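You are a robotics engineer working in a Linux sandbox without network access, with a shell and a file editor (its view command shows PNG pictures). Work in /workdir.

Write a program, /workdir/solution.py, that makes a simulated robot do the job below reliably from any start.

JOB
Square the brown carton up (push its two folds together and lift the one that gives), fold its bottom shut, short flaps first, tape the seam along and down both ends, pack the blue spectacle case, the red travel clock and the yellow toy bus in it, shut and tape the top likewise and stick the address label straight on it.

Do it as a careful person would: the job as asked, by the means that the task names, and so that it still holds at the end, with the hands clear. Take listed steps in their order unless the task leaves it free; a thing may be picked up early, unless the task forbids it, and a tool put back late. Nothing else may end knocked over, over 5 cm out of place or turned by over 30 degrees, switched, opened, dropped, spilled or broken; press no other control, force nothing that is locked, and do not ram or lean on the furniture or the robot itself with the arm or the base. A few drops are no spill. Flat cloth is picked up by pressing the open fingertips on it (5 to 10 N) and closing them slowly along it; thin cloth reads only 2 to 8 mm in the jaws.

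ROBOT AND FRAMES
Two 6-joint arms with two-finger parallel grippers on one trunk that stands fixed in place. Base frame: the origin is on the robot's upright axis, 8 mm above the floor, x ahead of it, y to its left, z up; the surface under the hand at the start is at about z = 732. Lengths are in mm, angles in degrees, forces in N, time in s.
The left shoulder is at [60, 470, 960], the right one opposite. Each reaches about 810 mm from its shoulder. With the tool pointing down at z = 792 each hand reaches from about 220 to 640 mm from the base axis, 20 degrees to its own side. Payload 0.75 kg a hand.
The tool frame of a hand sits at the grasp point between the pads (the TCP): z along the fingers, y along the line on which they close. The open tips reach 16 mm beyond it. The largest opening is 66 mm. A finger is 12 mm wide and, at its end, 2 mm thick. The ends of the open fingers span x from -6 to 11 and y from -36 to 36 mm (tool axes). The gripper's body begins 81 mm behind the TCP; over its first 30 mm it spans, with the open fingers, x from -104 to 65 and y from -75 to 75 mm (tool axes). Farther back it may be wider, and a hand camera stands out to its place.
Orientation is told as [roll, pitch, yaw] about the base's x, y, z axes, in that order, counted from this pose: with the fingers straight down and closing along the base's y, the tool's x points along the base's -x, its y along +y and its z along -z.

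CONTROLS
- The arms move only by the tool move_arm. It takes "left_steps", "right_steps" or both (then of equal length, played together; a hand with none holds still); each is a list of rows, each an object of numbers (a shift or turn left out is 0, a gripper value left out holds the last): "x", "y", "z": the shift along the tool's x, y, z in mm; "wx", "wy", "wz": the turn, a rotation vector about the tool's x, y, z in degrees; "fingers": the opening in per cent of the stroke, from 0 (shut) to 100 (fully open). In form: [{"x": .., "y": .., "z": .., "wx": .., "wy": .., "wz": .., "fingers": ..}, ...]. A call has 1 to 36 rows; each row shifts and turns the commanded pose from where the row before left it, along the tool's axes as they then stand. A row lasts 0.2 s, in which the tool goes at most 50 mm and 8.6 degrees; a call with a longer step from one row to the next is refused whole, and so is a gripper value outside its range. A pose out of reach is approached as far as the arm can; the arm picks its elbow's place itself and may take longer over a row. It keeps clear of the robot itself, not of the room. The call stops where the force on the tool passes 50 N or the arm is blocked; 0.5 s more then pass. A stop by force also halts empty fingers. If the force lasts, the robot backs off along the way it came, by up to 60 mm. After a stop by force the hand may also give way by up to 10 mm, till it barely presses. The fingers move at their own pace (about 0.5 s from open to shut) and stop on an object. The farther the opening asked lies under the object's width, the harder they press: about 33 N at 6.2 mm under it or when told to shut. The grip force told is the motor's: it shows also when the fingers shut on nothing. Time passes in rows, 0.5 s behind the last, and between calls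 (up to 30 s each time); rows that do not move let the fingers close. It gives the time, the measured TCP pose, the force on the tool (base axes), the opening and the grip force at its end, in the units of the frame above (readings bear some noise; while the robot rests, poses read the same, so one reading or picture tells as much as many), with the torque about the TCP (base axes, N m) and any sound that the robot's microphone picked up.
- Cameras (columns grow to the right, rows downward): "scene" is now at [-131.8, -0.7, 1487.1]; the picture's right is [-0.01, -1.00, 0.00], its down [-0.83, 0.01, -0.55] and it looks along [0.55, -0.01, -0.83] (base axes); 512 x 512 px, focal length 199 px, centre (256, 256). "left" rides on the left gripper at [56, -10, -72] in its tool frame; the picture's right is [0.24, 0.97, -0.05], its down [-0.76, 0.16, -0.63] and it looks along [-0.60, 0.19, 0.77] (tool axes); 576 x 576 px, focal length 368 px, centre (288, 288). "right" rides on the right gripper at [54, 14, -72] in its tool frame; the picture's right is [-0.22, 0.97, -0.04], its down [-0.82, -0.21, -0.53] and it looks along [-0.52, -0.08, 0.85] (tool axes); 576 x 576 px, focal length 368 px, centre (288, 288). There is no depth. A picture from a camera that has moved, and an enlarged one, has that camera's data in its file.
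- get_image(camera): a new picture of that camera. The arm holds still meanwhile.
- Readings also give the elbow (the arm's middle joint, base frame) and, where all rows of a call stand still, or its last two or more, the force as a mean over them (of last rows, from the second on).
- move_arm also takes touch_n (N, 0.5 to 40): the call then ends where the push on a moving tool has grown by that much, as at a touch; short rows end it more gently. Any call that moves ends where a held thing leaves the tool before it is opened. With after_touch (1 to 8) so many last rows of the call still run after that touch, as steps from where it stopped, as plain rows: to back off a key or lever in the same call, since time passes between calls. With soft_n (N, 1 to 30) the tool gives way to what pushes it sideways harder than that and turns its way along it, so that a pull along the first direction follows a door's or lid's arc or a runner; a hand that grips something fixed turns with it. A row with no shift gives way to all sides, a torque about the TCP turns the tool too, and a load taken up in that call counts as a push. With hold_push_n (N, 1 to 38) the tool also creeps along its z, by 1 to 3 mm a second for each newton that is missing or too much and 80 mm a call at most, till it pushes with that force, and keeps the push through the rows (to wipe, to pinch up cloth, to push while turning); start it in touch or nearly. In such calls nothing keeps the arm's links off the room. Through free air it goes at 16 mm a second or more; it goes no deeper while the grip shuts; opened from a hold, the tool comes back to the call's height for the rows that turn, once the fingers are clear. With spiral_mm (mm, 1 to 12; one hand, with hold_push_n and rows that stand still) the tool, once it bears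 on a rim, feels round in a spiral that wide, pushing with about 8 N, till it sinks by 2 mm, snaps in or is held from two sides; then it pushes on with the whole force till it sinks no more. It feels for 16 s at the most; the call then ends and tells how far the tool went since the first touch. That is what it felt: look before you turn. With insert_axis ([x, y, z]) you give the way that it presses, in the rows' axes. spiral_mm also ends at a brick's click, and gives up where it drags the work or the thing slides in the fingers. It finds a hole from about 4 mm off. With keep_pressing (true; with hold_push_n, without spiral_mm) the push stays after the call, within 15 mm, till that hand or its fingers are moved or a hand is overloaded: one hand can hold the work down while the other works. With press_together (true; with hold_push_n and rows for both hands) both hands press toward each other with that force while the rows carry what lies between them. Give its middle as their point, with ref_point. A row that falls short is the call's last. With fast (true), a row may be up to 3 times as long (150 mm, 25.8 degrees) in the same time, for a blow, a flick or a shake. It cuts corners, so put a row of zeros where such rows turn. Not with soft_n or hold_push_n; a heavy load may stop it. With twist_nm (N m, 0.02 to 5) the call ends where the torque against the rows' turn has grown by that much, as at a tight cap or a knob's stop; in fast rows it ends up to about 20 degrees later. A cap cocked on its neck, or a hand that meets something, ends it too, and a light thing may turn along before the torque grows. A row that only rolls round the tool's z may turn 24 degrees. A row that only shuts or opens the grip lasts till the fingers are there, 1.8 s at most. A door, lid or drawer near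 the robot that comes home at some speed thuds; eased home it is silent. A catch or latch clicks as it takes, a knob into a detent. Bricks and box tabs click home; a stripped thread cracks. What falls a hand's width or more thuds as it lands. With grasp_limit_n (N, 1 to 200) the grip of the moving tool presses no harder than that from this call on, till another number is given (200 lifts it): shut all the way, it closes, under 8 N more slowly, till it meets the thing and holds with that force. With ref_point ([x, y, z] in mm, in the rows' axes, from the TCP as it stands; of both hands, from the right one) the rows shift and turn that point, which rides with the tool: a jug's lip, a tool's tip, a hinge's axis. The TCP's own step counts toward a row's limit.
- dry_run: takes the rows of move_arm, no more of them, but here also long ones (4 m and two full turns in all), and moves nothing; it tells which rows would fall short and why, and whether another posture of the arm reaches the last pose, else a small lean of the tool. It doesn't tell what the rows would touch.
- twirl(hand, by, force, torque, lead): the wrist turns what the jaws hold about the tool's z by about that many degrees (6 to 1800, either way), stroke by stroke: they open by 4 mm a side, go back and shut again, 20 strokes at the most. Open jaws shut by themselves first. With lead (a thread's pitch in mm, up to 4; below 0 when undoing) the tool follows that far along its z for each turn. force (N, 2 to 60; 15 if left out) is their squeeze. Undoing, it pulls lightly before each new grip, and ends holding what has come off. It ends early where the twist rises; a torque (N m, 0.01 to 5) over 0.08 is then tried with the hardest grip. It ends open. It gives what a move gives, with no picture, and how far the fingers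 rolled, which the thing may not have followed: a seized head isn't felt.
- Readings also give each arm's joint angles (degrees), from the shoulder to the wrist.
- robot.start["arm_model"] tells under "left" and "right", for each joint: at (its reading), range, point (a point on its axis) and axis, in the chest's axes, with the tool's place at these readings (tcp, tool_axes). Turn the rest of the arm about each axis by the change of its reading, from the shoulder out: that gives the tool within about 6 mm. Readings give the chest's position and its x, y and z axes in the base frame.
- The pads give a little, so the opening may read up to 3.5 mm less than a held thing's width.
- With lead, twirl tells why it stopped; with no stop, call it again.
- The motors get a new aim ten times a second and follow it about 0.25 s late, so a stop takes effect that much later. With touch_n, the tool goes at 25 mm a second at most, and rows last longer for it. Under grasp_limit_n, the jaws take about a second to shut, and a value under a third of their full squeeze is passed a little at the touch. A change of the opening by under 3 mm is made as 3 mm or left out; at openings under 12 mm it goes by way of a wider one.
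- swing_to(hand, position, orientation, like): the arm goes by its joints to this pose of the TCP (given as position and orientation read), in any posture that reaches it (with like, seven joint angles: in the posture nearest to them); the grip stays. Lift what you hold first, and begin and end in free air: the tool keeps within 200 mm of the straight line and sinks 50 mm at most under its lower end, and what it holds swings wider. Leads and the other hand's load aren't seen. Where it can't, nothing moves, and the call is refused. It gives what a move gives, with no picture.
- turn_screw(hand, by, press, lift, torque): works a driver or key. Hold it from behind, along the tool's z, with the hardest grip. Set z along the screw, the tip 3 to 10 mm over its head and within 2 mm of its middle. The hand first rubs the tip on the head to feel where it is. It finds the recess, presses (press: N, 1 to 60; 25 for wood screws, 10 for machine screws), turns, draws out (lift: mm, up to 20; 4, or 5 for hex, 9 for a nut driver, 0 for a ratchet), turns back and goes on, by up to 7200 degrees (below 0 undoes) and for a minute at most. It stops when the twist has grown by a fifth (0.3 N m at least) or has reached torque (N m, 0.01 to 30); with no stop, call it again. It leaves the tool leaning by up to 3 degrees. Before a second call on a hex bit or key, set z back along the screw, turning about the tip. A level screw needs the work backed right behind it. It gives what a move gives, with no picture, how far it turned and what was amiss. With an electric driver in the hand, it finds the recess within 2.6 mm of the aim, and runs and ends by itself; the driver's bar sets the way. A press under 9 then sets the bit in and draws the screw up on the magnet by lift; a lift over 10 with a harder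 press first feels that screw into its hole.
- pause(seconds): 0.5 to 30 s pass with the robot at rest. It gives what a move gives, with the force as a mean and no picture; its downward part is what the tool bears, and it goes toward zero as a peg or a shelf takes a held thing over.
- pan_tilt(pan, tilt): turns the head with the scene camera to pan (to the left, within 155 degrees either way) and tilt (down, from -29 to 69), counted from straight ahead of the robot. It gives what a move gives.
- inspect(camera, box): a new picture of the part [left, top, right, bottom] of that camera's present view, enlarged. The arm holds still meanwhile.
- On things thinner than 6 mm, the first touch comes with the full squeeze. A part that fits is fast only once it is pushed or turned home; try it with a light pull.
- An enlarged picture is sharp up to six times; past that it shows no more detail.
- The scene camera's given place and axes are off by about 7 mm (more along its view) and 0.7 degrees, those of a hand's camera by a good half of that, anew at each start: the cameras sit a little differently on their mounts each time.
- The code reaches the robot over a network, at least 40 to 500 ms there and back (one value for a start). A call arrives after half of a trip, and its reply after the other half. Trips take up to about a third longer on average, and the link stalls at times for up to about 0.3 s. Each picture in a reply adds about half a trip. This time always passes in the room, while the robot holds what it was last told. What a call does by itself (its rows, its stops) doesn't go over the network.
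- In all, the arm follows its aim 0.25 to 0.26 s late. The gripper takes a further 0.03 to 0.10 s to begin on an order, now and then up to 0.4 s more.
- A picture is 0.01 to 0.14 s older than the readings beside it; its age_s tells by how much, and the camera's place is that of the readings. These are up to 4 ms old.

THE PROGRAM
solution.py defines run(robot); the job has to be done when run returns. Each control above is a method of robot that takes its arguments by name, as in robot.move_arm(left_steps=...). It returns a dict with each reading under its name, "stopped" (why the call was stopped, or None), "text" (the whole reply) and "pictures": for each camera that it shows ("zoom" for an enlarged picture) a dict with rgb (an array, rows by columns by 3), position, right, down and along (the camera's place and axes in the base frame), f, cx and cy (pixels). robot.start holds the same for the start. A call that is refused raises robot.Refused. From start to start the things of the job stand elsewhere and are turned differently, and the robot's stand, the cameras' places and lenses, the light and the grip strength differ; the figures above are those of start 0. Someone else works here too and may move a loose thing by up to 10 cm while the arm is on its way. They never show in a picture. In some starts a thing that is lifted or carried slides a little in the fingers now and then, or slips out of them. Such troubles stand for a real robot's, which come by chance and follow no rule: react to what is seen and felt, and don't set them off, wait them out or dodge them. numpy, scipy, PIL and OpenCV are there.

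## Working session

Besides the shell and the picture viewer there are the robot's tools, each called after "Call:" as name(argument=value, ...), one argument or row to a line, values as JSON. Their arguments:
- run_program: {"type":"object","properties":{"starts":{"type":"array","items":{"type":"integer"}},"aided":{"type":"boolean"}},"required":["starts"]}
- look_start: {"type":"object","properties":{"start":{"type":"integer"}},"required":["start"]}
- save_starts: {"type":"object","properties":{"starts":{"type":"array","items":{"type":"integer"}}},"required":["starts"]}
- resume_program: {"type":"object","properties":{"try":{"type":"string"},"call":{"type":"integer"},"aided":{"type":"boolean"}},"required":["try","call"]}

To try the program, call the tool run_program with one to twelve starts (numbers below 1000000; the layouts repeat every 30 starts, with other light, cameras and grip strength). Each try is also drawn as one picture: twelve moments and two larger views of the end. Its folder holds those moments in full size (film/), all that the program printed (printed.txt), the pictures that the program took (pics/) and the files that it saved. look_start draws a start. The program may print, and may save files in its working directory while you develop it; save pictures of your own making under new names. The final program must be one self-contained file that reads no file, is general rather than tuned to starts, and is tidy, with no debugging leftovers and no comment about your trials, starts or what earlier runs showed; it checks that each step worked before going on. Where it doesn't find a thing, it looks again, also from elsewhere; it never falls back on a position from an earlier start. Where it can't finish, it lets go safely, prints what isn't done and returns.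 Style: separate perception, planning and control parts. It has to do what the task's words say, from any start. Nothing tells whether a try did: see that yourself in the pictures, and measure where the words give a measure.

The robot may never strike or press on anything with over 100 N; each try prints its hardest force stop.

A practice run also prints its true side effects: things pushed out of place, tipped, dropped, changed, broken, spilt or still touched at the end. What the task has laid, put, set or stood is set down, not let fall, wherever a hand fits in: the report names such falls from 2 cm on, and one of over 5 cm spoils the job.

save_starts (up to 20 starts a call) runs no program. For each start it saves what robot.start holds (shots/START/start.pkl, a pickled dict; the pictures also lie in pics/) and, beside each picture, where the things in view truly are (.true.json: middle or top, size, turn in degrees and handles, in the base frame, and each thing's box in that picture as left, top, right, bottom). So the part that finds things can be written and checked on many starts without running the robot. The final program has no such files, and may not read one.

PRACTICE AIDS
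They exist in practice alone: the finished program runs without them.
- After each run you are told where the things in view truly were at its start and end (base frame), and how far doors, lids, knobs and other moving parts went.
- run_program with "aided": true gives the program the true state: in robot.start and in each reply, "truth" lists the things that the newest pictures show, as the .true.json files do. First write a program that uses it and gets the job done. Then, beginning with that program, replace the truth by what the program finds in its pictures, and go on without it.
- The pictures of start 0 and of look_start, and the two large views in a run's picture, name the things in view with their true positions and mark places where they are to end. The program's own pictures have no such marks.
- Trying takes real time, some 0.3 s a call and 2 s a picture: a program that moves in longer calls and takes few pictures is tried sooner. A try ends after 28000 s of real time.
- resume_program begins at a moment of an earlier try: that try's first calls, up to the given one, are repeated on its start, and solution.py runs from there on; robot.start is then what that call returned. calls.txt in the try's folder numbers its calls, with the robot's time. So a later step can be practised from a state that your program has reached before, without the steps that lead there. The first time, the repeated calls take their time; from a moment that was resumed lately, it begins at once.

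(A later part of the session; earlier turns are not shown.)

Call:
run_program(
  starts=[251,252,253,254],
)

```text
start 251: the program ran to its end; ended at 1499 s after 604 calls; force stops 0; side effects: none; picture: runs/152_start251/film.png
truly, at the start (base frame, mm): blue spectacle case middle [360.0, 38.0, 749.0], turned -116.0 degrees; brown carton inside top [264.0, -326.0, 804.0], turned -103.0 degrees; red travel clock middle [484.0, 68.0, 744.0], turned 122.0 degrees; yellow toy bus middle [398.0, -114.0, 750.0], turned 6.0 degrees; address label middle [559.0, -118.0, 806.0], turned -128.0 degrees; brown carton front top flap middle [391.0, -356.0, 732.0], turned to 0.0 degrees (shut 90.0, open 0.0); brown carton left top flap middle [396.0, -321.0, 739.0], turned to 0.0 degrees (shut 90.0, open 0.0); brown carton back top flap middle [360.0, -492.0, 741.0], turned to 0.0 degrees (shut 90.0, open 0.0); brown carton left wall middle [315.0, -302.0, 739.0], turned to 2.0 degrees (shut 90.0, open 0.0); brown carton back wall middle [276.0, -473.0, 741.0], turned to 178.0 degrees (shut 90.0, open 0.0); brown carton left bottom flap middle [235.0, -283.0, 739.0], turned to 0.0 degrees (shut 90.0, open 0.0); brown carton back bottom flap middle [191.0, -453.0, 741.0], turned to 0.0 degrees (shut 90.0, open 0.0); label feeder middle [579.0, -134.0, 768.0], turned -128.0 degrees
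truly, at the end (base frame, mm): brown carton middle [398.0, -104.0, 783.0], turned -48.0 degrees; address label middle [361.0, -139.0, 836.0], turned -139.0 degrees
truly, parts that move: brown carton front top flap turns from 90 (shut) to 0 (open) degrees: 0 at the start, -79.2 to 90.4 on the way, 90.3 at the end; brown carton left top flap turns from 90 (shut) to 0 (open) degrees: 0 at the start, 0 to 166.1 on the way, 89.9 at the end; brown carton back top flap turns from 90 (shut) to 0 (open) degrees: 0 at the start, -70.5 to 90.3 on the way, 90.2 at the end; brown carton left wall turns from 90 (shut) to 0 (open) degrees: 2 at the start, 2 to 135 on the way, 87.8 at the end; brown carton back wall turns from 90 (shut) to 0 (open) degrees: 178 at the start, 45 to 178 on the way, 92.2 at the end; brown carton left bottom flap turns from 90 (shut) to 0 (open) degrees: 0 at the start, 0 to 160.8 on the way, 89.7 at the end; brown carton back bottom flap turns from 90 (shut) to 0 (open) degrees: 0 at the start, -18.4 to 90.4 on the way, 90 at the end; brown carton front bottom flap turns from 90 (shut) to 0 (open) degrees: 0 at the start, -1.4 to 90.4 on the way, 90 at the end
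Once more, since the toy bus had to be pulled nearer.
Once more, since the long flaps do not stay in.
Once more, since the carton was not seen where it had been.
The parcel is packed, taped and labelled.

start 252: the program ran to its end; ended at 1249 s after 453 calls; force stops 0; side effects: none; picture: runs/152_start252/film.png
truly, at the start (base frame, mm): brown carton middle [365.0, -114.0, 743.0], turned -84.0 degrees; blue spectacle case middle [412.0, 321.0, 761.0], turned 117.0 degrees; brown carton inside top [320.0, -119.0, 815.0], turned -84.0 degrees; red travel clock middle [386.0, 110.0, 754.0], turned 55.0 degrees; yellow toy bus middle [562.0, 364.0, 762.0], turned -8.0 degrees; address label middle [594.0, 112.0, 817.0], turned -130.0 degrees; brown carton left wall middle [361.0, -79.0, 750.0], turned to 2.0 degrees (shut 90.0, open 0.0); brown carton left bottom flap middle [279.0, -88.0, 750.0], turned to 0.0 degrees (shut 90.0, open 0.0); brown carton front bottom flap middle [279.0, -124.0, 743.0], turned to 0.0 degrees (shut 90.0, open 0.0); brown carton back wall middle [380.0, -253.0, 752.0], turned to 178.0 degrees (shut 90.0, open 0.0); brown carton left top flap middle [443.0, -70.0, 750.0], turned to 0.0 degrees (shut 90.0, open 0.0); brown carton back bottom flap middle [295.0, -263.0, 752.0], turned to 0.0 degrees (shut 90.0, open 0.0); brown carton front top flap middle [450.0, -104.0, 743.0], turned to 0.0 degrees (shut 90.0, open 0.0); brown carton back top flap middle [466.0, -243.0, 752.0], turned to 0.0 degrees (shut 90.0, open 0.0); label feeder middle [614.0, 96.0, 779.0], turned -130.0 degrees; red tape gun middle [479.0, -459.0, 770.0], turned 8.0 degrees
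truly, at the end (base frame, mm): brown carton middle [445.0, -26.0, 794.0], turned -44.0 degrees; blue spectacle case middle [435.0, -79.0, 768.0], turned 136.0 degrees; brown carton inside top [395.0, -78.0, 749.0], turned -44.0 degrees; red travel clock middle [407.0, -92.0, 801.0], turned 135.0 degrees; yellow toy bus middle [378.0, -112.0, 767.0], turned -46.0 degrees; address label middle [410.0, -63.0, 846.0], turned -134.0 degrees; red tape gun middle [486.0, -459.0, 770.0], turned 11.0 degrees
truly, parts that move: brown carton left wall turns from 90 (shut) to 0 (open) degrees: 2 at the start, 2 to 135 on the way, 87.5 at the end; brown carton left bottom flap turns from 90 (shut) to 0 (open) degrees: 0 at the start, 0 to 165.4 on the way, 89.7 at the end; brown carton front bottom flap turns from 90 (shut) to 0 (open) degrees: 0 at the start, -0.5 to 90.4 on the way, 90 at the end; brown carton back wall turns from 90 (shut) to 0 (open) degrees: 178 at the start, 45 to 178 on the way, 92.5 at the end; brown carton left top flap turns from 90 (shut) to 0 (open) degrees: 0 at the start, 0 to 165.2 on the way, 89.9 at the end; brown carton back bottom flap turns from 90 (shut) to 0 (open) degrees: 0 at the start, -13.8 to 90.5 on the way, 90 at the end; brown carton front top flap turns from 90 (shut) to 0 (open) degrees: 0 at the start, -76.1 to 90.4 on the way, 90.3 at the end; brown carton back top flap turns from 90 (shut) to 0 (open) degrees: 0 at the start, -68.2 to 90.3 on the way, 90.2 at the end
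The parcel is packed, taped and labelled.

start 253: the program ran to its end; ended at 1317 s after 513 calls; force stops 0; side effects: none; picture: runs/152_start253/film.png
truly, at the start (base frame, mm): blue spectacle case middle [331.0, 192.0, 756.0], turned 91.0 degrees; brown carton inside top [332.0, -229.0, 810.0], turned -104.0 degrees; red travel clock middle [484.0, 195.0, 751.0], turned 91.0 degrees; yellow toy bus middle [365.0, 4.0, 757.0], turned 13.0 degrees; address label middle [488.0, 54.0, 812.0], turned -88.0 degrees; brown carton back top flap middle [425.0, -397.0, 747.0], turned to 0.0 degrees (shut 90.0, open 0.0); brown carton front top flap middle [459.0, -262.0, 739.0], turned to 0.0 degrees (shut 90.0, open 0.0); label feeder middle [514.0, 55.0, 774.0], turned -88.0 degrees; brown carton back wall middle [341.0, -376.0, 747.0], turned to 178.0 degrees (shut 90.0, open 0.0); brown carton left top flap middle [464.0, -227.0, 745.0], turned to 0.0 degrees (shut 90.0, open 0.0); brown carton left wall middle [384.0, -206.0, 745.0], turned to 2.0 degrees (shut 90.0, open 0.0); brown carton back bottom flap middle [257.0, -354.0, 747.0], turned to 0.0 degrees (shut 90.0, open 0.0); brown carton front bottom flap middle [292.0, -219.0, 739.0], turned to 0.0 degrees (shut 90.0, open 0.0); brown carton left bottom flap middle [304.0, -186.0, 745.0], turned to 0.0 degrees (shut 90.0, open 0.0); red tape gun middle [453.0, -611.0, 766.0], turned 22.0 degrees; parcel leaflet middle [778.0, -319.0, 870.0], turned -83.0 degrees
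truly, at the end (base frame, mm): brown carton middle [447.0, -40.0, 789.0], turned -48.0 degrees; blue spectacle case middle [442.0, -90.0, 763.0], turned 126.0 degrees; brown carton inside top [393.0, -88.0, 745.0], turned -48.0 degrees; red travel clock middle [400.0, -101.0, 796.0], turned 42.0 degrees; yellow toy bus middle [377.0, -119.0, 762.0], turned 132.0 degrees; address label middle [408.0, -76.0, 842.0], turned -138.0 degrees; red tape gun middle [465.0, -615.0, 766.0], turned 19.0 degrees
truly, parts that move: brown carton back top flap turns from 90 (shut) to 0 (open) degrees: 0 at the start, -67.3 to 90 on the way, 90 at the end; brown carton front top flap turns from 90 (shut) to 0 (open) degrees: 0 at the start, -79.2 to 90.3 on the way, 90.1 at the end; brown carton back wall turns from 90 (shut) to 0 (open) degrees: 178 at the start, 45 to 178 on the way, 92 at the end; brown carton left top flap turns from 90 (shut) to 0 (open) degrees: 0 at the start, 0 to 166 on the way, 89.7 at the end; brown carton left wall turns from 90 (shut) to 0 (open) degrees: 2 at the start, 2 to 135 on the way, 88 at the end; brown carton back bottom flap turns from 90 (shut) to 0 (open) degrees: 0 at the start, -16.1 to 90.4 on the way, 90 at the end; brown carton front bottom flap turns from 90 (shut) to 0 (open) degrees: 0 at the start, 0 to 90.4 on the way, 90 at the end; brown carton left bottom flap turns from 90 (shut) to 0 (open) degrees: 0 at the start, 0 to 158.5 on the way, 89.7 at the end
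The parcel is packed, taped and labelled.

start 254: the program ran to its end; ended at 1300 s after 484 calls; force stops 0; side effects: none; picture: runs/152_start254/film.png
truly, at the start (base frame, mm): brown carton middle [376.0, -65.0, 737.0], turned -77.0 degrees; blue spectacle case middle [428.0, 314.0, 752.0], turned 45.0 degrees; brown carton inside top [333.0, -75.0, 809.0], turned -77.0 degrees; red travel clock middle [516.0, 237.0, 749.0], turned -53.0 degrees; yellow toy bus middle [358.0, 113.0, 755.0], turned -154.0 degrees; address label middle [542.0, 90.0, 810.0], turned -83.0 degrees; brown carton back bottom flap middle [323.0, -221.0, 746.0], turned to 0.0 degrees (shut 90.0, open 0.0); brown carton front bottom flap middle [292.0, -84.0, 737.0], turned to 0.0 degrees (shut 90.0, open 0.0); brown carton left bottom flap middle [288.0, -49.0, 743.0], turned to 0.0 degrees (shut 90.0, open 0.0); brown carton back wall middle [407.0, -202.0, 746.0], turned to 178.0 degrees (shut 90.0, open 0.0); brown carton left wall middle [369.0, -31.0, 743.0], turned to 2.0 degrees (shut 90.0, open 0.0); label feeder middle [568.0, 93.0, 773.0], turned -83.0 degrees; brown carton left top flap middle [449.0, -13.0, 743.0], turned to 0.0 degrees (shut 90.0, open 0.0); brown carton back top flap middle [491.0, -183.0, 746.0], turned to 0.0 degrees (shut 90.0, open 0.0); brown carton front top flap middle [461.0, -46.0, 737.0], turned to 0.0 degrees (shut 90.0, open 0.0)
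truly, at the end (base frame, mm): brown carton middle [451.0, -35.0, 788.0], turned -44.0 degrees; blue spectacle case middle [437.0, -83.0, 759.0], turned -44.0 degrees; red travel clock middle [413.0, -100.0, 794.0], turned -46.0 degrees; yellow toy bus middle [383.0, -116.0, 760.0], turned -44.0 degrees; address label middle [416.0, -72.0, 840.0], turned -135.0 degrees
truly, parts that move: brown carton back bottom flap turns from 90 (shut) to 0 (open) degrees: 0 at the start, -14.6 to 90.4 on the way, 90 at the end; brown carton front bottom flap turns from 90 (shut) to 0 (open) degrees: 0 at the start, -1.7 to 90.3 on the way, 90 at the end; brown carton left bottom flap turns from 90 (shut) to 0 (open) degrees: 0 at the start, 0 to 161.9 on the way, 89.7 at the end; brown carton back wall turns from 90 (shut) to 0 (open) degrees: 178 at the start, 45 to 178 on the way, 91.3 at the end; brown carton left wall turns from 90 (shut) to 0 (open) degrees: 2 at the start, 2 to 135 on the way, 88.7 at the end; brown carton left top flap turns from 90 (shut) to 0 (open) degrees: 0 at the start, 0 to 164.5 on the way, 90 at the end; brown carton back top flap turns from 90 (shut) to 0 (open) degrees: 0 at the start, -70 to 90.3 on the way, 90.2 at the end; brown carton front top flap turns from 90 (shut) to 0 (open) degrees: 0 at the start, -75.2 to 90.4 on the way, 90.3 at the end
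The parcel is packed, taped and labelled.
```

Call:
run_program(
  starts=[256,258,259,260,263,264,277,285],
)

```text
start 256: the program ran to its end; ended at 1377 s after 534 calls; force stops 0; side effects: none; picture: runs/153_start256/film.png
truly, at the start (base frame, mm): blue spectacle case middle [420.0, 277.0, 755.0], turned 136.0 degrees; brown carton inside top [452.0, -94.0, 809.0], turned -108.0 degrees; red travel clock middle [675.0, 154.0, 748.0], turned -87.0 degrees; yellow toy bus middle [395.0, 106.0, 757.0], turned 22.0 degrees; address label middle [541.0, 84.0, 811.0], turned -94.0 degrees; brown carton back bottom flap middle [368.0, -213.0, 746.0], turned to 0.0 degrees (shut 90.0, open 0.0); brown carton front bottom flap middle [413.0, -80.0, 737.0], turned to 0.0 degrees (shut 90.0, open 0.0); brown carton left bottom flap middle [428.0, -48.0, 744.0], turned to 0.0 degrees (shut 90.0, open 0.0); brown carton back wall middle [450.0, -240.0, 746.0], turned to 178.0 degrees (shut 90.0, open 0.0); brown carton left wall middle [506.0, -74.0, 744.0], turned to 2.0 degrees (shut 90.0, open 0.0); brown carton back top flap middle [532.0, -268.0, 746.0], turned to 0.0 degrees (shut 90.0, open 0.0); brown carton front top flap middle [577.0, -135.0, 737.0], turned to 0.0 degrees (shut 90.0, open 0.0); brown carton left top flap middle [584.0, -101.0, 744.0], turned to 0.0 degrees (shut 90.0, open 0.0); label feeder middle [567.0, 82.0, 773.0], turned -94.0 degrees
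truly, at the end (base frame, mm): brown carton middle [438.0, -49.0, 788.0], turned -42.0 degrees; blue spectacle case middle [429.0, -101.0, 762.0], turned -40.0 degrees; red travel clock middle [399.0, -118.0, 796.0], turned -39.0 degrees; yellow toy bus middle [379.0, -142.0, 762.0], turned 138.0 degrees; address label middle [406.0, -89.0, 841.0], turned -131.0 degrees; red tape gun middle [487.0, -527.0, 765.0], turned -2.0 degrees
truly, parts that move: brown carton back bottom flap turns from 90 (shut) to 0 (open) degrees: 0 at the start, -17 to 90.4 on the way, 90 at the end; brown carton front bottom flap turns from 90 (shut) to 0 (open) degrees: 0 at the start, 0 to 90.3 on the way, 90 at the end; brown carton left bottom flap turns from 90 (shut) to 0 (open) degrees: 0 at the start, 0 to 161.8 on the way, 89.7 at the end; brown carton back wall turns from 90 (shut) to 0 (open) degrees: 178 at the start, 45 to 178 on the way, 92 at the end; brown carton left wall turns from 90 (shut) to 0 (open) degrees: 2 at the start, 2 to 135 on the way, 88 at the end; brown carton back top flap turns from 90 (shut) to 0 (open) degrees: 0 at the start, -68.4 to 90.3 on the way, 90.2 at the end; brown carton front top flap turns from 90 (shut) to 0 (open) degrees: 0 at the start, -74.9 to 90.3 on the way, 90.2 at the end; brown carton left top flap turns from 90 (shut) to 0 (open) degrees: 0 at the start, 0 to 165.1 on the way, 89.9 at the end
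Once more, since the travel clock had to be pulled nearer.
The parcel is packed, taped and labelled.

start 258: the program ran to its end; ended at 1481 s after 546 calls; force stops 0; side effects: none; picture: runs/153_start258/film.png
truly, at the start (base frame, mm): brown carton middle [395.0, -230.0, 745.0], turned -96.0 degrees; blue spectacle case middle [391.0, 228.0, 761.0], turned 56.0 degrees; brown carton inside top [351.0, -225.0, 817.0], turned -96.0 degrees; red travel clock middle [580.0, 145.0, 757.0], turned -39.0 degrees; yellow toy bus middle [367.0, 90.0, 763.0], turned 152.0 degrees; address label middle [501.0, -50.0, 819.0], turned -60.0 degrees; label feeder middle [523.0, -37.0, 781.0], turned -60.0 degrees; brown carton left bottom flap middle [317.0, -186.0, 752.0], turned to 0.0 degrees (shut 90.0, open 0.0); brown carton front bottom flap middle [310.0, -221.0, 745.0], turned to 0.0 degrees (shut 90.0, open 0.0); brown carton left wall middle [399.0, -195.0, 752.0], turned to 2.0 degrees (shut 90.0, open 0.0); brown carton left top flap middle [481.0, -203.0, 752.0], turned to 0.0 degrees (shut 90.0, open 0.0); brown carton back bottom flap middle [295.0, -360.0, 754.0], turned to 0.0 degrees (shut 90.0, open 0.0); brown carton front top flap middle [481.0, -239.0, 745.0], turned to 0.0 degrees (shut 90.0, open 0.0); brown carton back wall middle [381.0, -369.0, 754.0], turned to 178.0 degrees (shut 90.0, open 0.0); brown carton back top flap middle [467.0, -378.0, 754.0], turned to 0.0 degrees (shut 90.0, open 0.0)
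truly, at the end (base frame, mm): brown carton middle [473.0, -182.0, 796.0], turned -44.0 degrees; blue spectacle case middle [460.0, -237.0, 768.0], turned -43.0 degrees; red travel clock middle [432.0, -253.0, 801.0], turned -44.0 degrees; yellow toy bus middle [407.0, -272.0, 768.0], turned 136.0 degrees; address label middle [435.0, -215.0, 849.0], turned -133.0 degrees; red tape gun middle [358.0, -608.0, 773.0], turned -43.0 degrees; brown carton back top flap middle [400.0, -262.0, 847.0], turned to 90.2 degrees (shut 90.0, open 0.0); brown carton back wall middle [375.0, -287.0, 796.0], turned to 91.4 degrees (shut 90.0, open 0.0); brown carton right top flap middle [474.0, -285.0, 843.0], turned to 89.9 degrees (shut 90.0, open 0.0)
truly, parts that move: brown carton left bottom flap turns from 90 (shut) to 0 (open) degrees: 0 at the start, 0 to 162.2 on the way, 89.7 at the end; brown carton front bottom flap turns from 90 (shut) to 0 (open) degrees: 0 at the start, 0 to 90.4 on the way, 90 at the end; brown carton left wall turns from 90 (shut) to 0 (open) degrees: 2 at the start, 2 to 135 on the way, 88.6 at the end; brown carton left top flap turns from 90 (shut) to 0 (open) degrees: 0 at the start, 0 to 162.7 on the way, 89.9 at the end; brown carton back bottom flap turns from 90 (shut) to 0 (open) degrees: 0 at the start, -17 to 90.4 on the way, 90 at the end; brown carton front top flap turns from 90 (shut) to 0 (open) degrees: 0 at the start, -76.6 to 90.4 on the way, 90.2 at the end; brown carton back wall turns from 90 (shut) to 0 (open) degrees: 178 at the start, 45 to 178 on the way, 91.4 at the end; brown carton back top flap turns from 90 (shut) to 0 (open) degrees: 0 at the start, -67.6 to 90.3 on the way, 90.2 at the end
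Once more, since the tape gun had to be laid ready.
Once more, since the tape gun was not at its place.
Once more, since the tape gun was not at its place.
The parcel is packed, taped and labelled.

start 259: the program ran to its end; ended at 1269 s after 471 calls; force stops 0; side effects: none; picture: runs/153_start259/film.png
truly, at the start (base frame, mm): brown carton middle [449.0, -111.0, 748.0], turned -78.0 degrees; blue spectacle case middle [367.0, 166.0, 765.0], turned 22.0 degrees; brown carton inside top [406.0, -120.0, 820.0], turned -78.0 degrees; red travel clock middle [464.0, 278.0, 760.0], turned 83.0 degrees; yellow toy bus middle [402.0, 74.0, 768.0], turned -54.0 degrees; address label middle [536.0, 115.0, 822.0], turned -85.0 degrees; brown carton left bottom flap middle [361.0, -94.0, 755.0], turned to 0.0 degrees (shut 90.0, open 0.0); brown carton front bottom flap middle [365.0, -129.0, 748.0], turned to 0.0 degrees (shut 90.0, open 0.0); brown carton left wall middle [442.0, -76.0, 755.0], turned to 2.0 degrees (shut 90.0, open 0.0); label feeder middle [562.0, 117.0, 784.0], turned -85.0 degrees; brown carton back bottom flap middle [395.0, -266.0, 757.0], turned to 0.0 degrees (shut 90.0, open 0.0); brown carton back wall middle [479.0, -247.0, 757.0], turned to 178.0 degrees (shut 90.0, open 0.0); brown carton left top flap middle [522.0, -59.0, 755.0], turned to 0.0 degrees (shut 90.0, open 0.0); brown carton front top flap middle [533.0, -92.0, 748.0], turned to 0.0 degrees (shut 90.0, open 0.0); brown carton back top flap middle [564.0, -229.0, 757.0], turned to 0.0 degrees (shut 90.0, open 0.0)
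truly, at the end (base frame, mm): brown carton middle [432.0, -23.0, 799.0], turned -39.0 degrees; blue spectacle case middle [431.0, -81.0, 772.0], turned -37.0 degrees; brown carton inside top [387.0, -78.0, 754.0], turned -39.0 degrees; red travel clock middle [365.0, -70.0, 804.0], turned -38.0 degrees; yellow toy bus middle [368.0, -112.0, 772.0], turned -37.0 degrees; address label middle [401.0, -67.0, 852.0], turned -130.0 degrees; red tape gun middle [516.0, -482.0, 776.0], turned 30.0 degrees
truly, parts that move: brown carton left bottom flap turns from 90 (shut) to 0 (open) degrees: 0 at the start, 0 to 161.7 on the way, 89.7 at the end; brown carton front bottom flap turns from 90 (shut) to 0 (open) degrees: 0 at the start, 0 to 90.4 on the way, 90 at the end; brown carton left wall turns from 90 (shut) to 0 (open) degrees: 2 at the start, 2 to 135 on the way, 87.2 at the end; brown carton back bottom flap turns from 90 (shut) to 0 (open) degrees: 0 at the start, -14.6 to 90.4 on the way, 90 at the end; brown carton back wall turns from 90 (shut) to 0 (open) degrees: 178 at the start, 45 to 178 on the way, 92.8 at the end; brown carton left top flap turns from 90 (shut) to 0 (open) degrees: 0 at the start, 0 to 163.2 on the way, 89.9 at the end; brown carton front top flap turns from 90 (shut) to 0 (open) degrees: 0 at the start, -82.7 to 90.4 on the way, 90.3 at the end; brown carton back top flap turns from 90 (shut) to 0 (open) degrees: 0 at the start, -68.7 to 90.3 on the way, 90.2 at the end
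The parcel is packed, taped and labelled.

start 260: the program ran to its end; ended at 1163 s after 541 calls; force stops 0; side effects: none; picture: runs/153_start260/film.png
truly, at the start (base frame, mm): brown carton middle [463.0, -174.0, 749.0], turned -72.0 degrees; blue spectacle case middle [442.0, 22.0, 764.0], turned -80.0 degrees; brown carton inside top [421.0, -188.0, 821.0], turned -72.0 degrees; red travel clock middle [424.0, 174.0, 759.0], turned -30.0 degrees; yellow toy bus middle [630.0, 321.0, 766.0], turned -26.0 degrees; address label middle [596.0, 77.0, 822.0], turned -83.0 degrees; brown carton front bottom flap middle [381.0, -201.0, 749.0], turned to 0.0 degrees (shut 90.0, open 0.0); brown carton left bottom flap middle [374.0, -167.0, 755.0], turned to 0.0 degrees (shut 90.0, open 0.0); brown carton back bottom flap middle [425.0, -334.0, 757.0], turned to 0.0 degrees (shut 90.0, open 0.0); brown carton left wall middle [452.0, -141.0, 755.0], turned to 2.0 degrees (shut 90.0, open 0.0); brown carton back wall middle [507.0, -307.0, 757.0], turned to 178.0 degrees (shut 90.0, open 0.0); brown carton left top flap middle [530.0, -115.0, 755.0], turned to 0.0 degrees (shut 90.0, open 0.0); brown carton front top flap middle [545.0, -147.0, 749.0], turned to 0.0 degrees (shut 90.0, open 0.0); brown carton back top flap middle [589.0, -280.0, 757.0], turned to 0.0 degrees (shut 90.0, open 0.0); label feeder middle [621.0, 81.0, 784.0], turned -83.0 degrees
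truly, at the end (base frame, mm): brown carton middle [362.0, -155.0, 868.0], turned -30.0 degrees; blue spectacle case middle [383.0, 297.0, 764.0], turned -106.0 degrees; brown carton inside top [399.0, -93.0, 913.0], turned -30.0 degrees; red travel clock middle [424.0, 174.0, 759.0], turned -30.0 degrees; yellow toy bus middle [630.0, 321.0, 766.0], turned -26.0 degrees; address label middle [596.0, 77.0, 822.0], turned -83.0 degrees
truly, parts that move: brown carton front bottom flap turns from 90 (shut) to 0 (open) degrees: 0 at the start, -1.4 to 90.5 on the way, 46.3 at the end; brown carton left bottom flap turns from 90 (shut) to 0 (open) degrees: 0 at the start, 0 to 165.8 on the way, 94.5 at the end; brown carton back bottom flap turns from 90 (shut) to 0 (open) degrees: 0 at the start, -15.7 to 90.6 on the way, 49.4 at the end; brown carton left wall turns from 90 (shut) to 0 (open) degrees: 2 at the start, 2 to 135 on the way, 88.1 at the end; brown carton back wall turns from 90 (shut) to 0 (open) degrees: 178 at the start, 45 to 178 on the way, 91.9 at the end; brown carton left top flap turns from 90 (shut) to 0 (open) degrees: 0 at the start, -0.1 to 0 on the way, -0.1 at the end; brown carton front top flap turns from 90 (shut) to 0 (open) degrees: 0 at the start, -1.5 to 2.3 on the way, 1.3 at the end; brown carton back top flap turns from 90 (shut) to 0 (open) degrees: 0 at the start, -0.4 to 5.4 on the way, -0.4 at the end
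Once more, since a short flap did not go in.
Once more, since the right hand has missed or lost what it was to hold.
Once more, since the tape gun had to be laid ready.
Once more, since the tape gun had to be laid ready.
Once more, since the tape gun had to be laid ready.
Once more, since the tape gun had to be laid ready.
Once more, since the tape gun had to be laid ready.
Once more, since the tape gun had to be laid ready.
Once more, since the tape gun had to be laid ready.
Once more, since the tape gun had to be laid ready.
Once more, since the tape gun had to be laid ready.
Once more, since the tape gun had to be laid ready.
Stopped, since the tape gun had to be laid ready. Not done: taping the bottom; turning it over; spreading its top flaps; packing the spectacle case, the toy bus and the travel clock; folding the top shut; taping the top; sticking the address label on.

start 263: the program ran to its end; ended at 1463 s after 570 calls; force stops 0; side effects: none; picture: runs/153_start263/film.png
truly, at the start (base frame, mm): blue spectacle case middle [397.0, 141.0, 762.0], turned 157.0 degrees; brown carton inside top [426.0, -117.0, 818.0], turned -124.0 degrees; red travel clock middle [514.0, 229.0, 757.0], turned -85.0 degrees; yellow toy bus middle [326.0, -53.0, 764.0], turned 30.0 degrees; address label middle [549.0, 64.0, 819.0], turned -79.0 degrees; brown carton left bottom flap middle [414.0, -66.0, 752.0], turned to 0.0 degrees (shut 90.0, open 0.0); label feeder middle [575.0, 69.0, 782.0], turned -79.0 degrees; brown carton back bottom flap middle [312.0, -209.0, 755.0], turned to 0.0 degrees (shut 90.0, open 0.0); brown carton front bottom flap middle [391.0, -93.0, 746.0], turned to 0.0 degrees (shut 90.0, open 0.0); brown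 carton back wall middle [383.0, -257.0, 755.0], turned to 178.0 degrees (shut 90.0, open 0.0); brown carton left wall middle [482.0, -113.0, 752.0], turned to 2.0 degrees (shut 90.0, open 0.0); brown carton back top flap middle [454.0, -306.0, 755.0], turned to 0.0 degrees (shut 90.0, open 0.0); brown carton front top flap middle [534.0, -191.0, 746.0], turned to 0.0 degrees (shut 90.0, open 0.0); brown carton left top flap middle [550.0, -160.0, 752.0], turned to 0.0 degrees (shut 90.0, open 0.0)
truly, at the end (base frame, mm): brown carton middle [415.0, -45.0, 797.0], turned -45.0 degrees; blue spectacle case middle [402.0, -103.0, 769.0], turned 135.0 degrees; brown carton inside top [364.0, -96.0, 752.0], turned -45.0 degrees; red travel clock middle [365.0, -109.0, 800.0], turned -137.0 degrees; yellow toy bus middle [347.0, -132.0, 769.0], turned 134.0 degrees; address label middle [376.0, -82.0, 849.0], turned -136.0 degrees; red tape gun middle [387.0, -583.0, 773.0], turned -36.0 degrees
truly, parts that move: brown carton left bottom flap turns from 90 (shut) to 0 (open) degrees: 0 at the start, 0 to 161.2 on the way, 89.7 at the end; brown carton back bottom flap turns from 90 (shut) to 0 (open) degrees: 0 at the start, -14.1 to 90.3 on the way, 90 at the end; brown carton front bottom flap turns from 90 (shut) to 0 (open) degrees: 0 at the start, -0.2 to 90.3 on the way, 90 at the end; brown carton back wall turns from 90 (shut) to 0 (open) degrees: 178 at the start, 45 to 178 on the way, 91.1 at the end; brown carton left wall turns from 90 (shut) to 0 (open) degrees: 2 at the start, 2 to 135 on the way, 88.9 at the end; brown carton back top flap turns from 90 (shut) to 0 (open) degrees: 0 at the start, -69 to 90.3 on the way, 90.2 at the end; brown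 carton front top flap turns from 90 (shut) to 0 (open) degrees: 0 at the start, -77.8 to 90.3 on the way, 90.1 at the end; brown carton left top flap turns from 90 (shut) to 0 (open) degrees: 0 at the start, 0 to 167.1 on the way, 90.1 at the end
Once more, since the long flaps do not stay in.
Once more, since the right hand has missed or lost what it was to hold.
Once more, since the tape gun had to be turned over.
Once more, since the tape gun had to be turned over.
Once more, since the tape gun was not at its place.
The parcel is packed, taped and labelled.

start 264: the program ran to its end; ended at 1407 s after 528 calls; force stops 0; side effects: none; picture: runs/153_start264/film.png
truly, at the start (base frame, mm): blue spectacle case middle [451.0, 59.0, 762.0], turned -98.0 degrees; brown carton inside top [421.0, -176.0, 818.0], turned -122.0 degrees; red travel clock middle [440.0, 224.0, 757.0], turned 16.0 degrees; yellow toy bus middle [366.0, 2.0, 763.0], turned 84.0 degrees; address label middle [610.0, 69.0, 819.0], turned -129.0 degrees; brown carton left bottom flap middle [407.0, -126.0, 752.0], turned to 0.0 degrees (shut 90.0, open 0.0); brown carton front bottom flap middle [385.0, -154.0, 746.0], turned to 0.0 degrees (shut 90.0, open 0.0); brown carton back bottom flap middle [312.0, -273.0, 755.0], turned to 0.0 degrees (shut 90.0, open 0.0); label feeder middle [630.0, 52.0, 782.0], turned -129.0 degrees; brown carton left wall middle [477.0, -169.0, 752.0], turned to 2.0 degrees (shut 90.0, open 0.0); brown carton back wall middle [385.0, -318.0, 755.0], turned to 178.0 degrees (shut 90.0, open 0.0); brown carton left top flap middle [547.0, -213.0, 752.0], turned to 0.0 degrees (shut 90.0, open 0.0)
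truly, at the end (base frame, mm): brown carton middle [473.0, -46.0, 797.0], turned -46.0 degrees; blue spectacle case middle [459.0, -103.0, 769.0], turned -45.0 degrees; red travel clock middle [435.0, -119.0, 801.0], turned -48.0 degrees; yellow toy bus middle [411.0, -142.0, 768.0], turned 132.0 degrees; address label middle [431.0, -86.0, 849.0], turned -136.0 degrees; red tape gun middle [444.0, -542.0, 773.0], turned 11.0 degrees
truly, parts that move: brown carton left bottom flap turns from 90 (shut) to 0 (open) degrees: 0 at the start, 0 to 170.7 on the way, 89.7 at the end; brown carton front bottom flap turns from 90 (shut) to 0 (open) degrees: 0 at the start, 0 to 90.4 on the way, 90 at the end; brown carton back bottom flap turns from 90 (shut) to 0 (open) degrees: 0 at the start, -14.6 to 90.4 on the way, 90 at the end; brown carton left wall turns from 90 (shut) to 0 (open) degrees: 2 at the start, 2 to 135 on the way, 87.3 at the end; brown carton back wall turns from 90 (shut) to 0 (open) degrees: 178 at the start, 45 to 178 on the way, 92.7 at the end; brown carton left top flap turns from 90 (shut) to 0 (open) degrees: 0 at the start, 0 to 167.1 on the way, 90.3 at the end; brown carton front top flap turns from 90 (shut) to 0 (open) degrees: 0 at the start, -74.7 to 90.3 on the way, 90.2 at the end; brown carton back top flap turns from 90 (shut) to 0 (open) degrees: 0 at the start, -63.9 to 90.3 on the way, 89.9 at the end
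The parcel is packed, taped and labelled.

start 277: the program ran to its end; ended at 1413 s after 571 calls; force stops 0; side effects: none; picture: runs/153_start277/film.png
truly, at the start (base frame, mm): brown carton middle [450.0, -135.0, 742.0], turned -83.0 degrees; blue spectacle case middle [340.0, 236.0, 757.0], turned -102.0 degrees; brown carton inside top [406.0, -141.0, 814.0], turned -83.0 degrees; red travel clock middle [529.0, 280.0, 753.0], turned 81.0 degrees; yellow toy bus middle [321.0, 82.0, 761.0], turned -157.0 degrees; address label middle [573.0, 134.0, 815.0], turned -91.0 degrees; brown carton left bottom flap middle [364.0, -111.0, 748.0], turned to 0.0 degrees (shut 90.0, open 0.0); brown carton front bottom flap middle [364.0, -146.0, 742.0], turned to 0.0 degrees (shut 90.0, open 0.0); brown carton left wall middle [445.0, -100.0, 748.0], turned to 2.0 degrees (shut 90.0, open 0.0); label feeder middle [599.0, 134.0, 778.0], turned -91.0 degrees; brown carton back bottom flap middle [383.0, -285.0, 751.0], turned to 0.0 degrees (shut 90.0, open 0.0); brown carton left top flap middle [527.0, -90.0, 748.0], turned to 0.0 degrees (shut 90.0, open 0.0); brown carton back wall middle [468.0, -274.0, 751.0], turned to 178.0 degrees (shut 90.0, open 0.0); brown carton front top flap middle [536.0, -124.0, 742.0], turned to 0.0 degrees (shut 90.0, open 0.0)
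truly, at the end (base frame, mm): brown carton middle [443.0, -45.0, 792.0], turned -43.0 degrees; blue spectacle case middle [443.0, -91.0, 773.0], turned 128.0 degrees; brown carton inside top [394.0, -97.0, 748.0], turned -43.0 degrees; red travel clock middle [405.0, -93.0, 772.0], turned -117.0 degrees; yellow toy bus middle [376.0, -131.0, 766.0], turned 137.0 degrees; address label middle [409.0, -84.0, 845.0], turned -134.0 degrees
truly, parts that move: brown carton left bottom flap turns from 90 (shut) to 0 (open) degrees: 0 at the start, 0 to 160.1 on the way, 89.7 at the end; brown carton front bottom flap turns from 90 (shut) to 0 (open) degrees: 0 at the start, 0 to 90.3 on the way, 90 at the end; brown carton left wall turns from 90 (shut) to 0 (open) degrees: 2 at the start, 2 to 135 on the way, 88.6 at the end; brown carton back bottom flap turns from 90 (shut) to 0 (open) degrees: 0 at the start, -14.6 to 90.4 on the way, 90 at the end; brown carton left top flap turns from 90 (shut) to 0 (open) degrees: 0 at the start, 0 to 166 on the way, 90 at the end; brown carton back wall turns from 90 (shut) to 0 (open) degrees: 178 at the start, 45 to 178 on the way, 91.4 at the end; brown carton front top flap turns from 90 (shut) to 0 (open) degrees: 0 at the start, -72.1 to 90.4 on the way, 90.3 at the end; brown carton back top flap turns from 90 (shut) to 0 (open) degrees: 0 at the start, -69.6 to 90.4 on the way, 90.3 at the end
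Once more, since a fold has slipped off the fingertips.
Once more, since the tape gun was not at its place.
Once more, since the left hand has missed or lost what it was to hold.
Once more, since the spectacle case had to be pulled nearer.
Once more, since the spectacle case had to be laid ready.
Once more, since the right hand has missed or lost what it was to hold.
Once more, since the tape gun was not at its place.
The parcel is packed, taped and labelled.

start 285: the program ran to its end; ended at 1734 s after 651 calls; force stops 0; side effects: none; picture: runs/153_start285/film.png
truly, at the start (base frame, mm): blue spectacle case middle [322.0, -76.0, 764.0], turned -120.0 degrees; brown carton inside top [233.0, -404.0, 820.0], turned -111.0 degrees; red travel clock middle [584.0, 41.0, 761.0], turned -32.0 degrees; yellow toy bus middle [463.0, -9.0, 766.0], turned 85.0 degrees; address label middle [534.0, -173.0, 822.0], turned -110.0 degrees; brown carton left wall middle [287.0, -387.0, 755.0], turned to 2.0 degrees (shut 90.0, open 0.0); brown carton left bottom flap middle [210.0, -358.0, 755.0], turned to 0.0 degrees (shut 90.0, open 0.0); brown carton front bottom flap middle [194.0, -389.0, 748.0], turned to 0.0 degrees (shut 90.0, open 0.0); brown carton left top flap middle [364.0, -416.0, 755.0], turned to 0.0 degrees (shut 90.0, open 0.0); brown carton front top flap middle [356.0, -451.0, 748.0], turned to 0.0 degrees (shut 90.0, open 0.0); brown carton back wall middle [225.0, -551.0, 757.0], turned to 178.0 degrees (shut 90.0, open 0.0); brown carton back bottom flap middle [145.0, -520.0, 757.0], turned to 0.0 degrees (shut 90.0, open 0.0); brown carton back top flap middle [306.0, -581.0, 757.0], turned to 0.0 degrees (shut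 90.0, open 0.0); label feeder middle [559.0, -182.0, 784.0], turned -110.0 degrees
truly, at the end (base frame, mm): brown carton middle [366.0, -55.0, 799.0], turned -44.0 degrees; address label middle [328.0, -94.0, 852.0], turned -134.0 degrees; red tape gun middle [284.0, -759.0, 776.0], turned -48.0 degrees
truly, parts that move: brown carton left wall turns from 90 (shut) to 0 (open) degrees: 2 at the start, 2 to 135 on the way, 87.9 at the end; brown carton left bottom flap turns from 90 (shut) to 0 (open) degrees: 0 at the start, 0 to 165.3 on the way, 89.7 at the end; brown carton front bottom flap turns from 90 (shut) to 0 (open) degrees: 0 at the start, -6.3 to 90.3 on the way, 90 at the end; brown carton left top flap turns from 90 (shut) to 0 (open) degrees: 0 at the start, 0 to 167.8 on the way, 91.1 at the end; brown carton front top flap turns from 90 (shut) to 0 (open) degrees: 0 at the start, -71 to 90.4 on the way, 90.3 at the end; brown carton back wall turns from 90 (shut) to 0 (open) degrees: 178 at the start, 45 to 178 on the way, 92.1 at the end; brown carton back bottom flap turns from 90 (shut) to 0 (open) degrees: 0 at the start, -16.4 to 90.4 on the way, 90 at the end; brown carton back top flap turns from 90 (shut) to 0 (open) degrees: 0 at the start, -70.3 to 90.4 on the way, 90.2 at the end
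Once more, since the tape gun had to be laid ready.
Once more, since the tape gun was not at its place.
Once more, since the tape gun had to be laid ready.
Once more, since the tape gun was not at its place.
The parcel is packed, taped and labelled.
```

```bash
cd /workdir/dev; F=""; for d in ../runs/152_* ../runs/153_*; do F="$F $(ls $d/pics/*zoom.png | tail -2 | head -1)"; done; python3 mont.py 4 420 $F; cp ../tmp/m.png ../tmp/m_end.png; F=""; for d in ../runs/152_* ../runs/153_*; do case $d in *260) continue;; esac; F="$F $(ls $d/pics/*right.png | grep -v 000_ )"; done; echo $F | wc -w; python3 mont.py 8 230 $F; cp ../tmp/m.png ../tmp/m_right.png; python3 mont.py 5 340 $(ls ../runs/153_start260/pics/*zoom.png | tail -66 | awk 'NR%7==1'); cp ../tmp/m.png ../tmp/m_260.png; cmp ../solution.py ../tmp/final_152.py && echo same
```

```text
18
same
```

View /workdir/tmp/m_end.png

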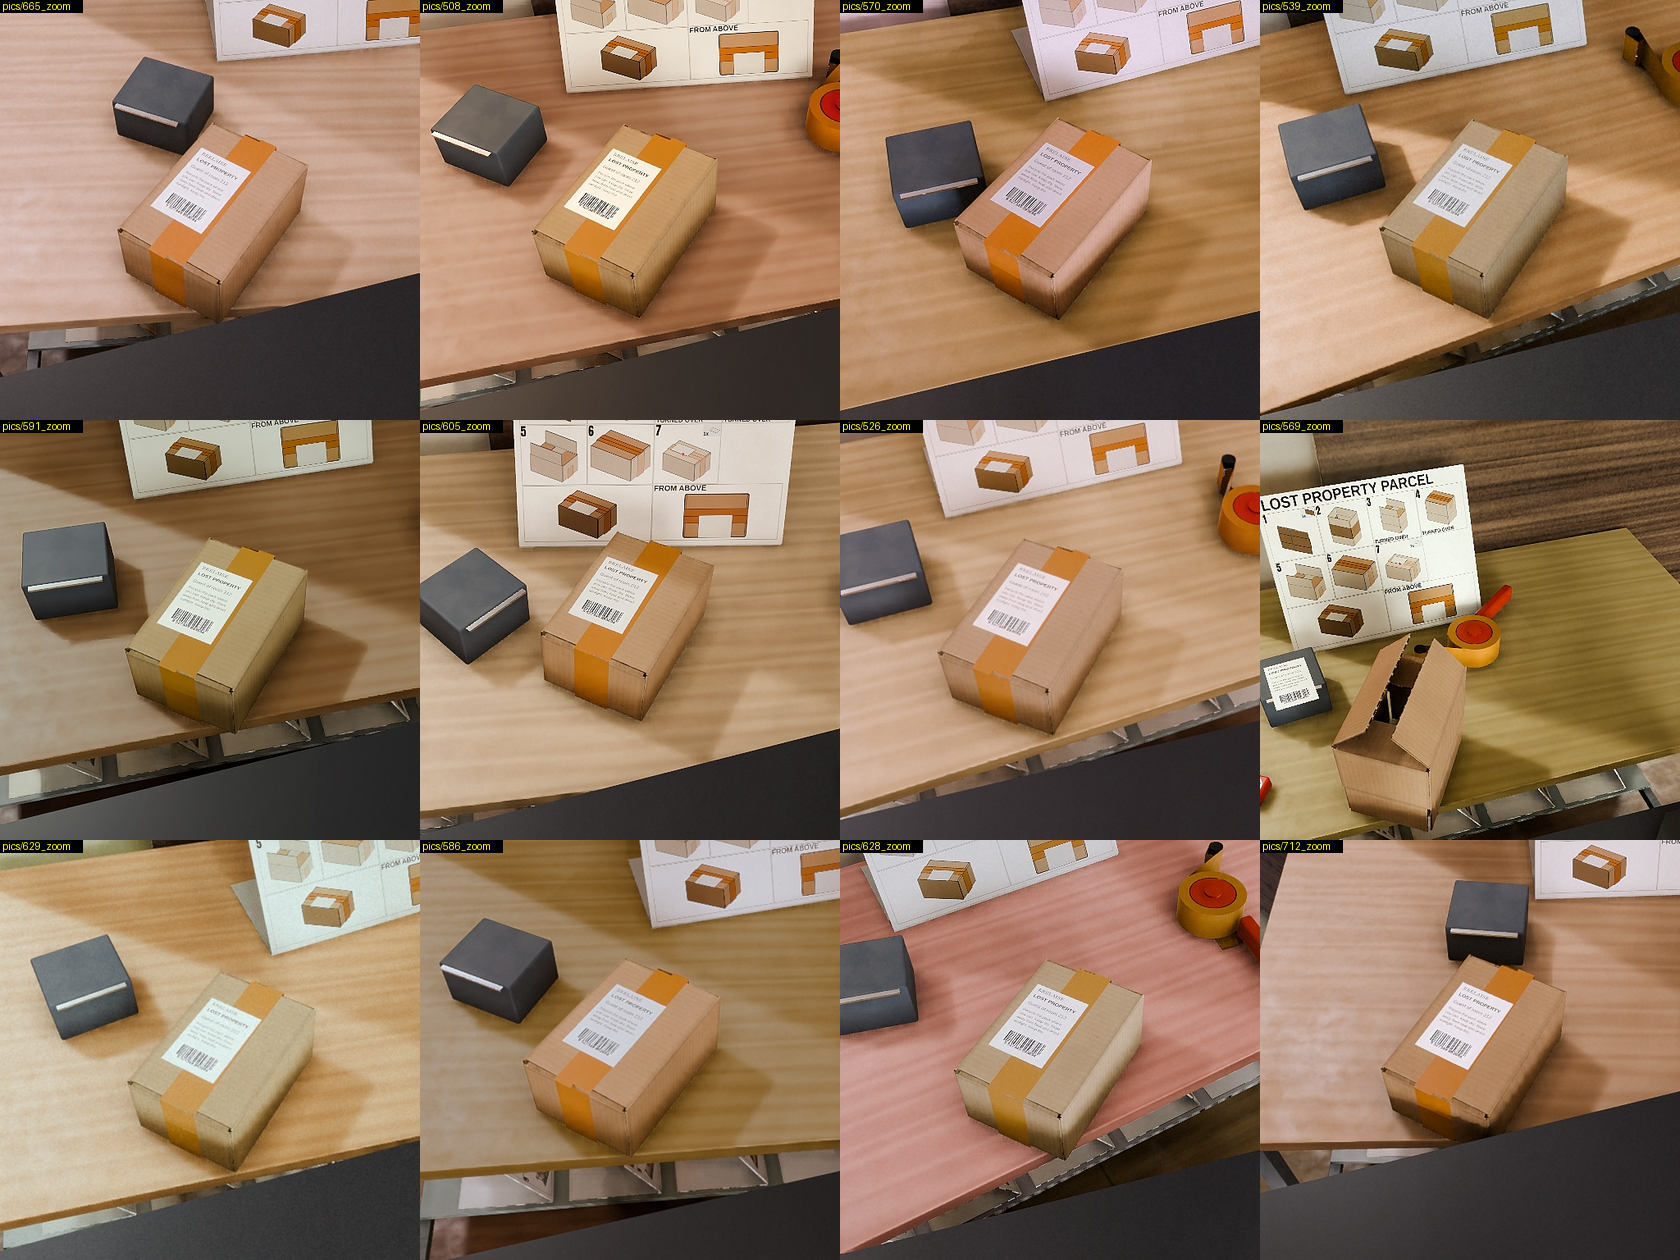

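View /workdir/tmp/m_right.png

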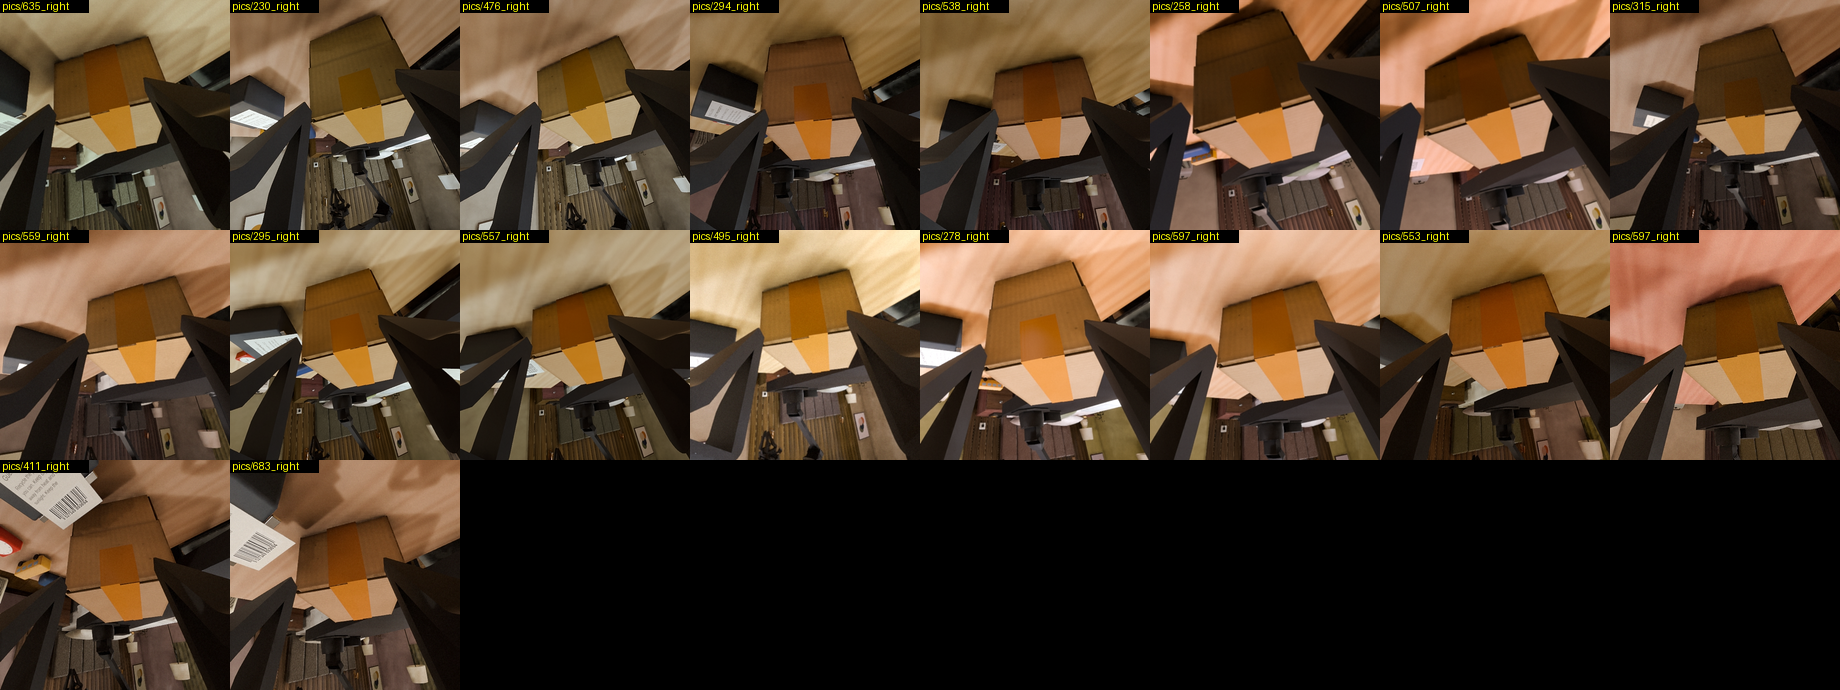

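View /workdir/tmp/m_260.png

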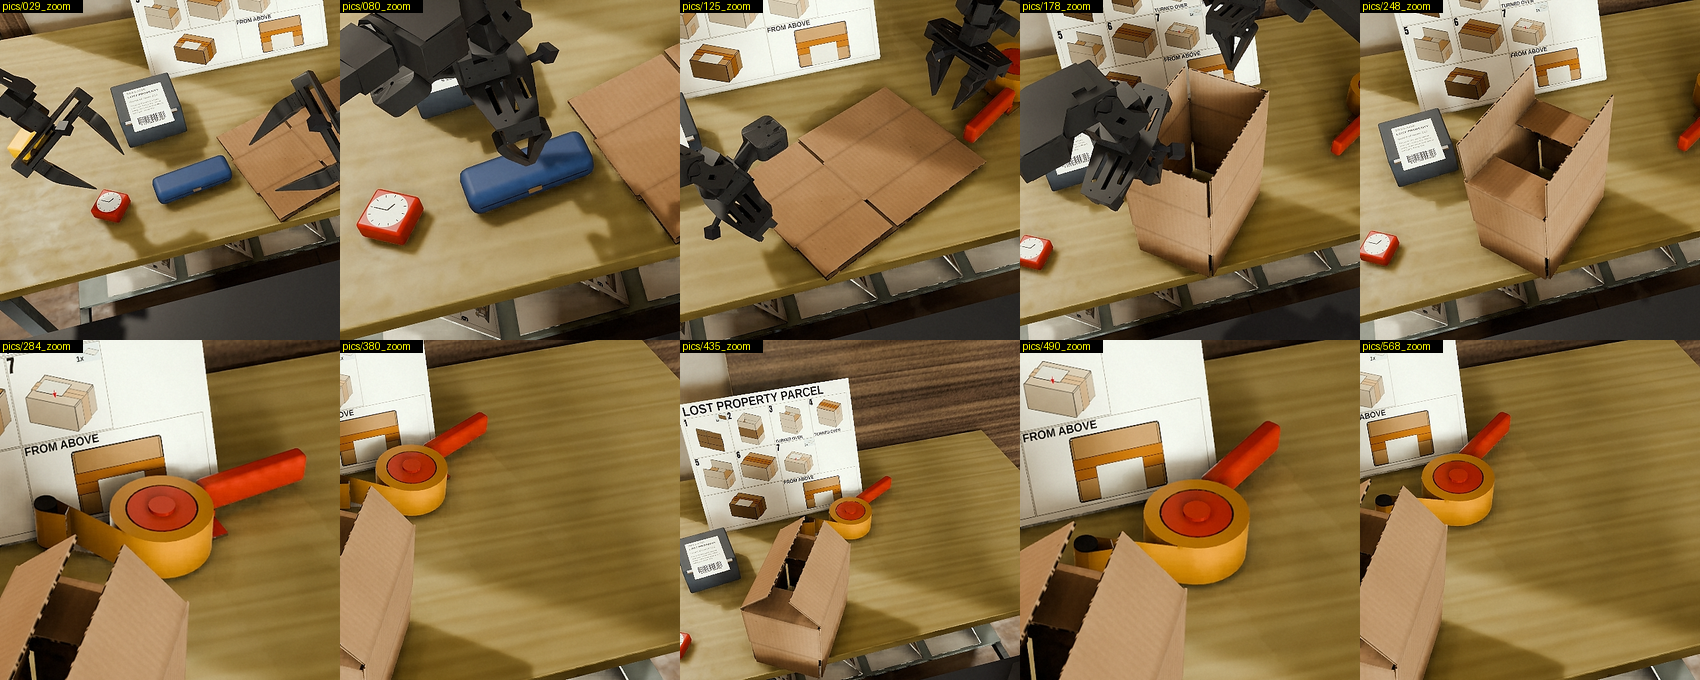

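```bash
cd /workdir; python3 -m py_compile solution.py && wc -l solution.py; grep -nE "^(import|from) " solution.py; grep -nE "\blog\(|open\(|truth|pickle|TODO|f0\(|f1\(" solution.py; grep -n "print(" solution.py; cmp solution.py tmp/final_152.py && echo "same as tested"
```

```text
3694 solution.py
6:import contextlib
7:import copy
8:import functools
9:import itertools
10:import re
11:from collections import namedtuple
13:import cv2
14:import numpy as np
15:from scipy.optimize import least_squares
16:from scipy.spatial.transform import Rotation
438:    level = np.log(bright + 12)
573:        level = np.log(cv2.GaussianBlur(picture.rgb.astype(np.float32), (0, 0), 0.9) + 30)
674:        level = np.log(cv2.GaussianBlur(picture.rgb.astype(np.float32), (0, 0), 1.0) + 12)
2591:                print(f'Once more, since {mishap}.')
3692:            print(f'Stopped, since {trouble}. Not done: ' + '; '.join(text for _, text in Job.STEPS[done:]) + '.')
3694:    print('The parcel is packed, taped and labelled.')
same as tested
```

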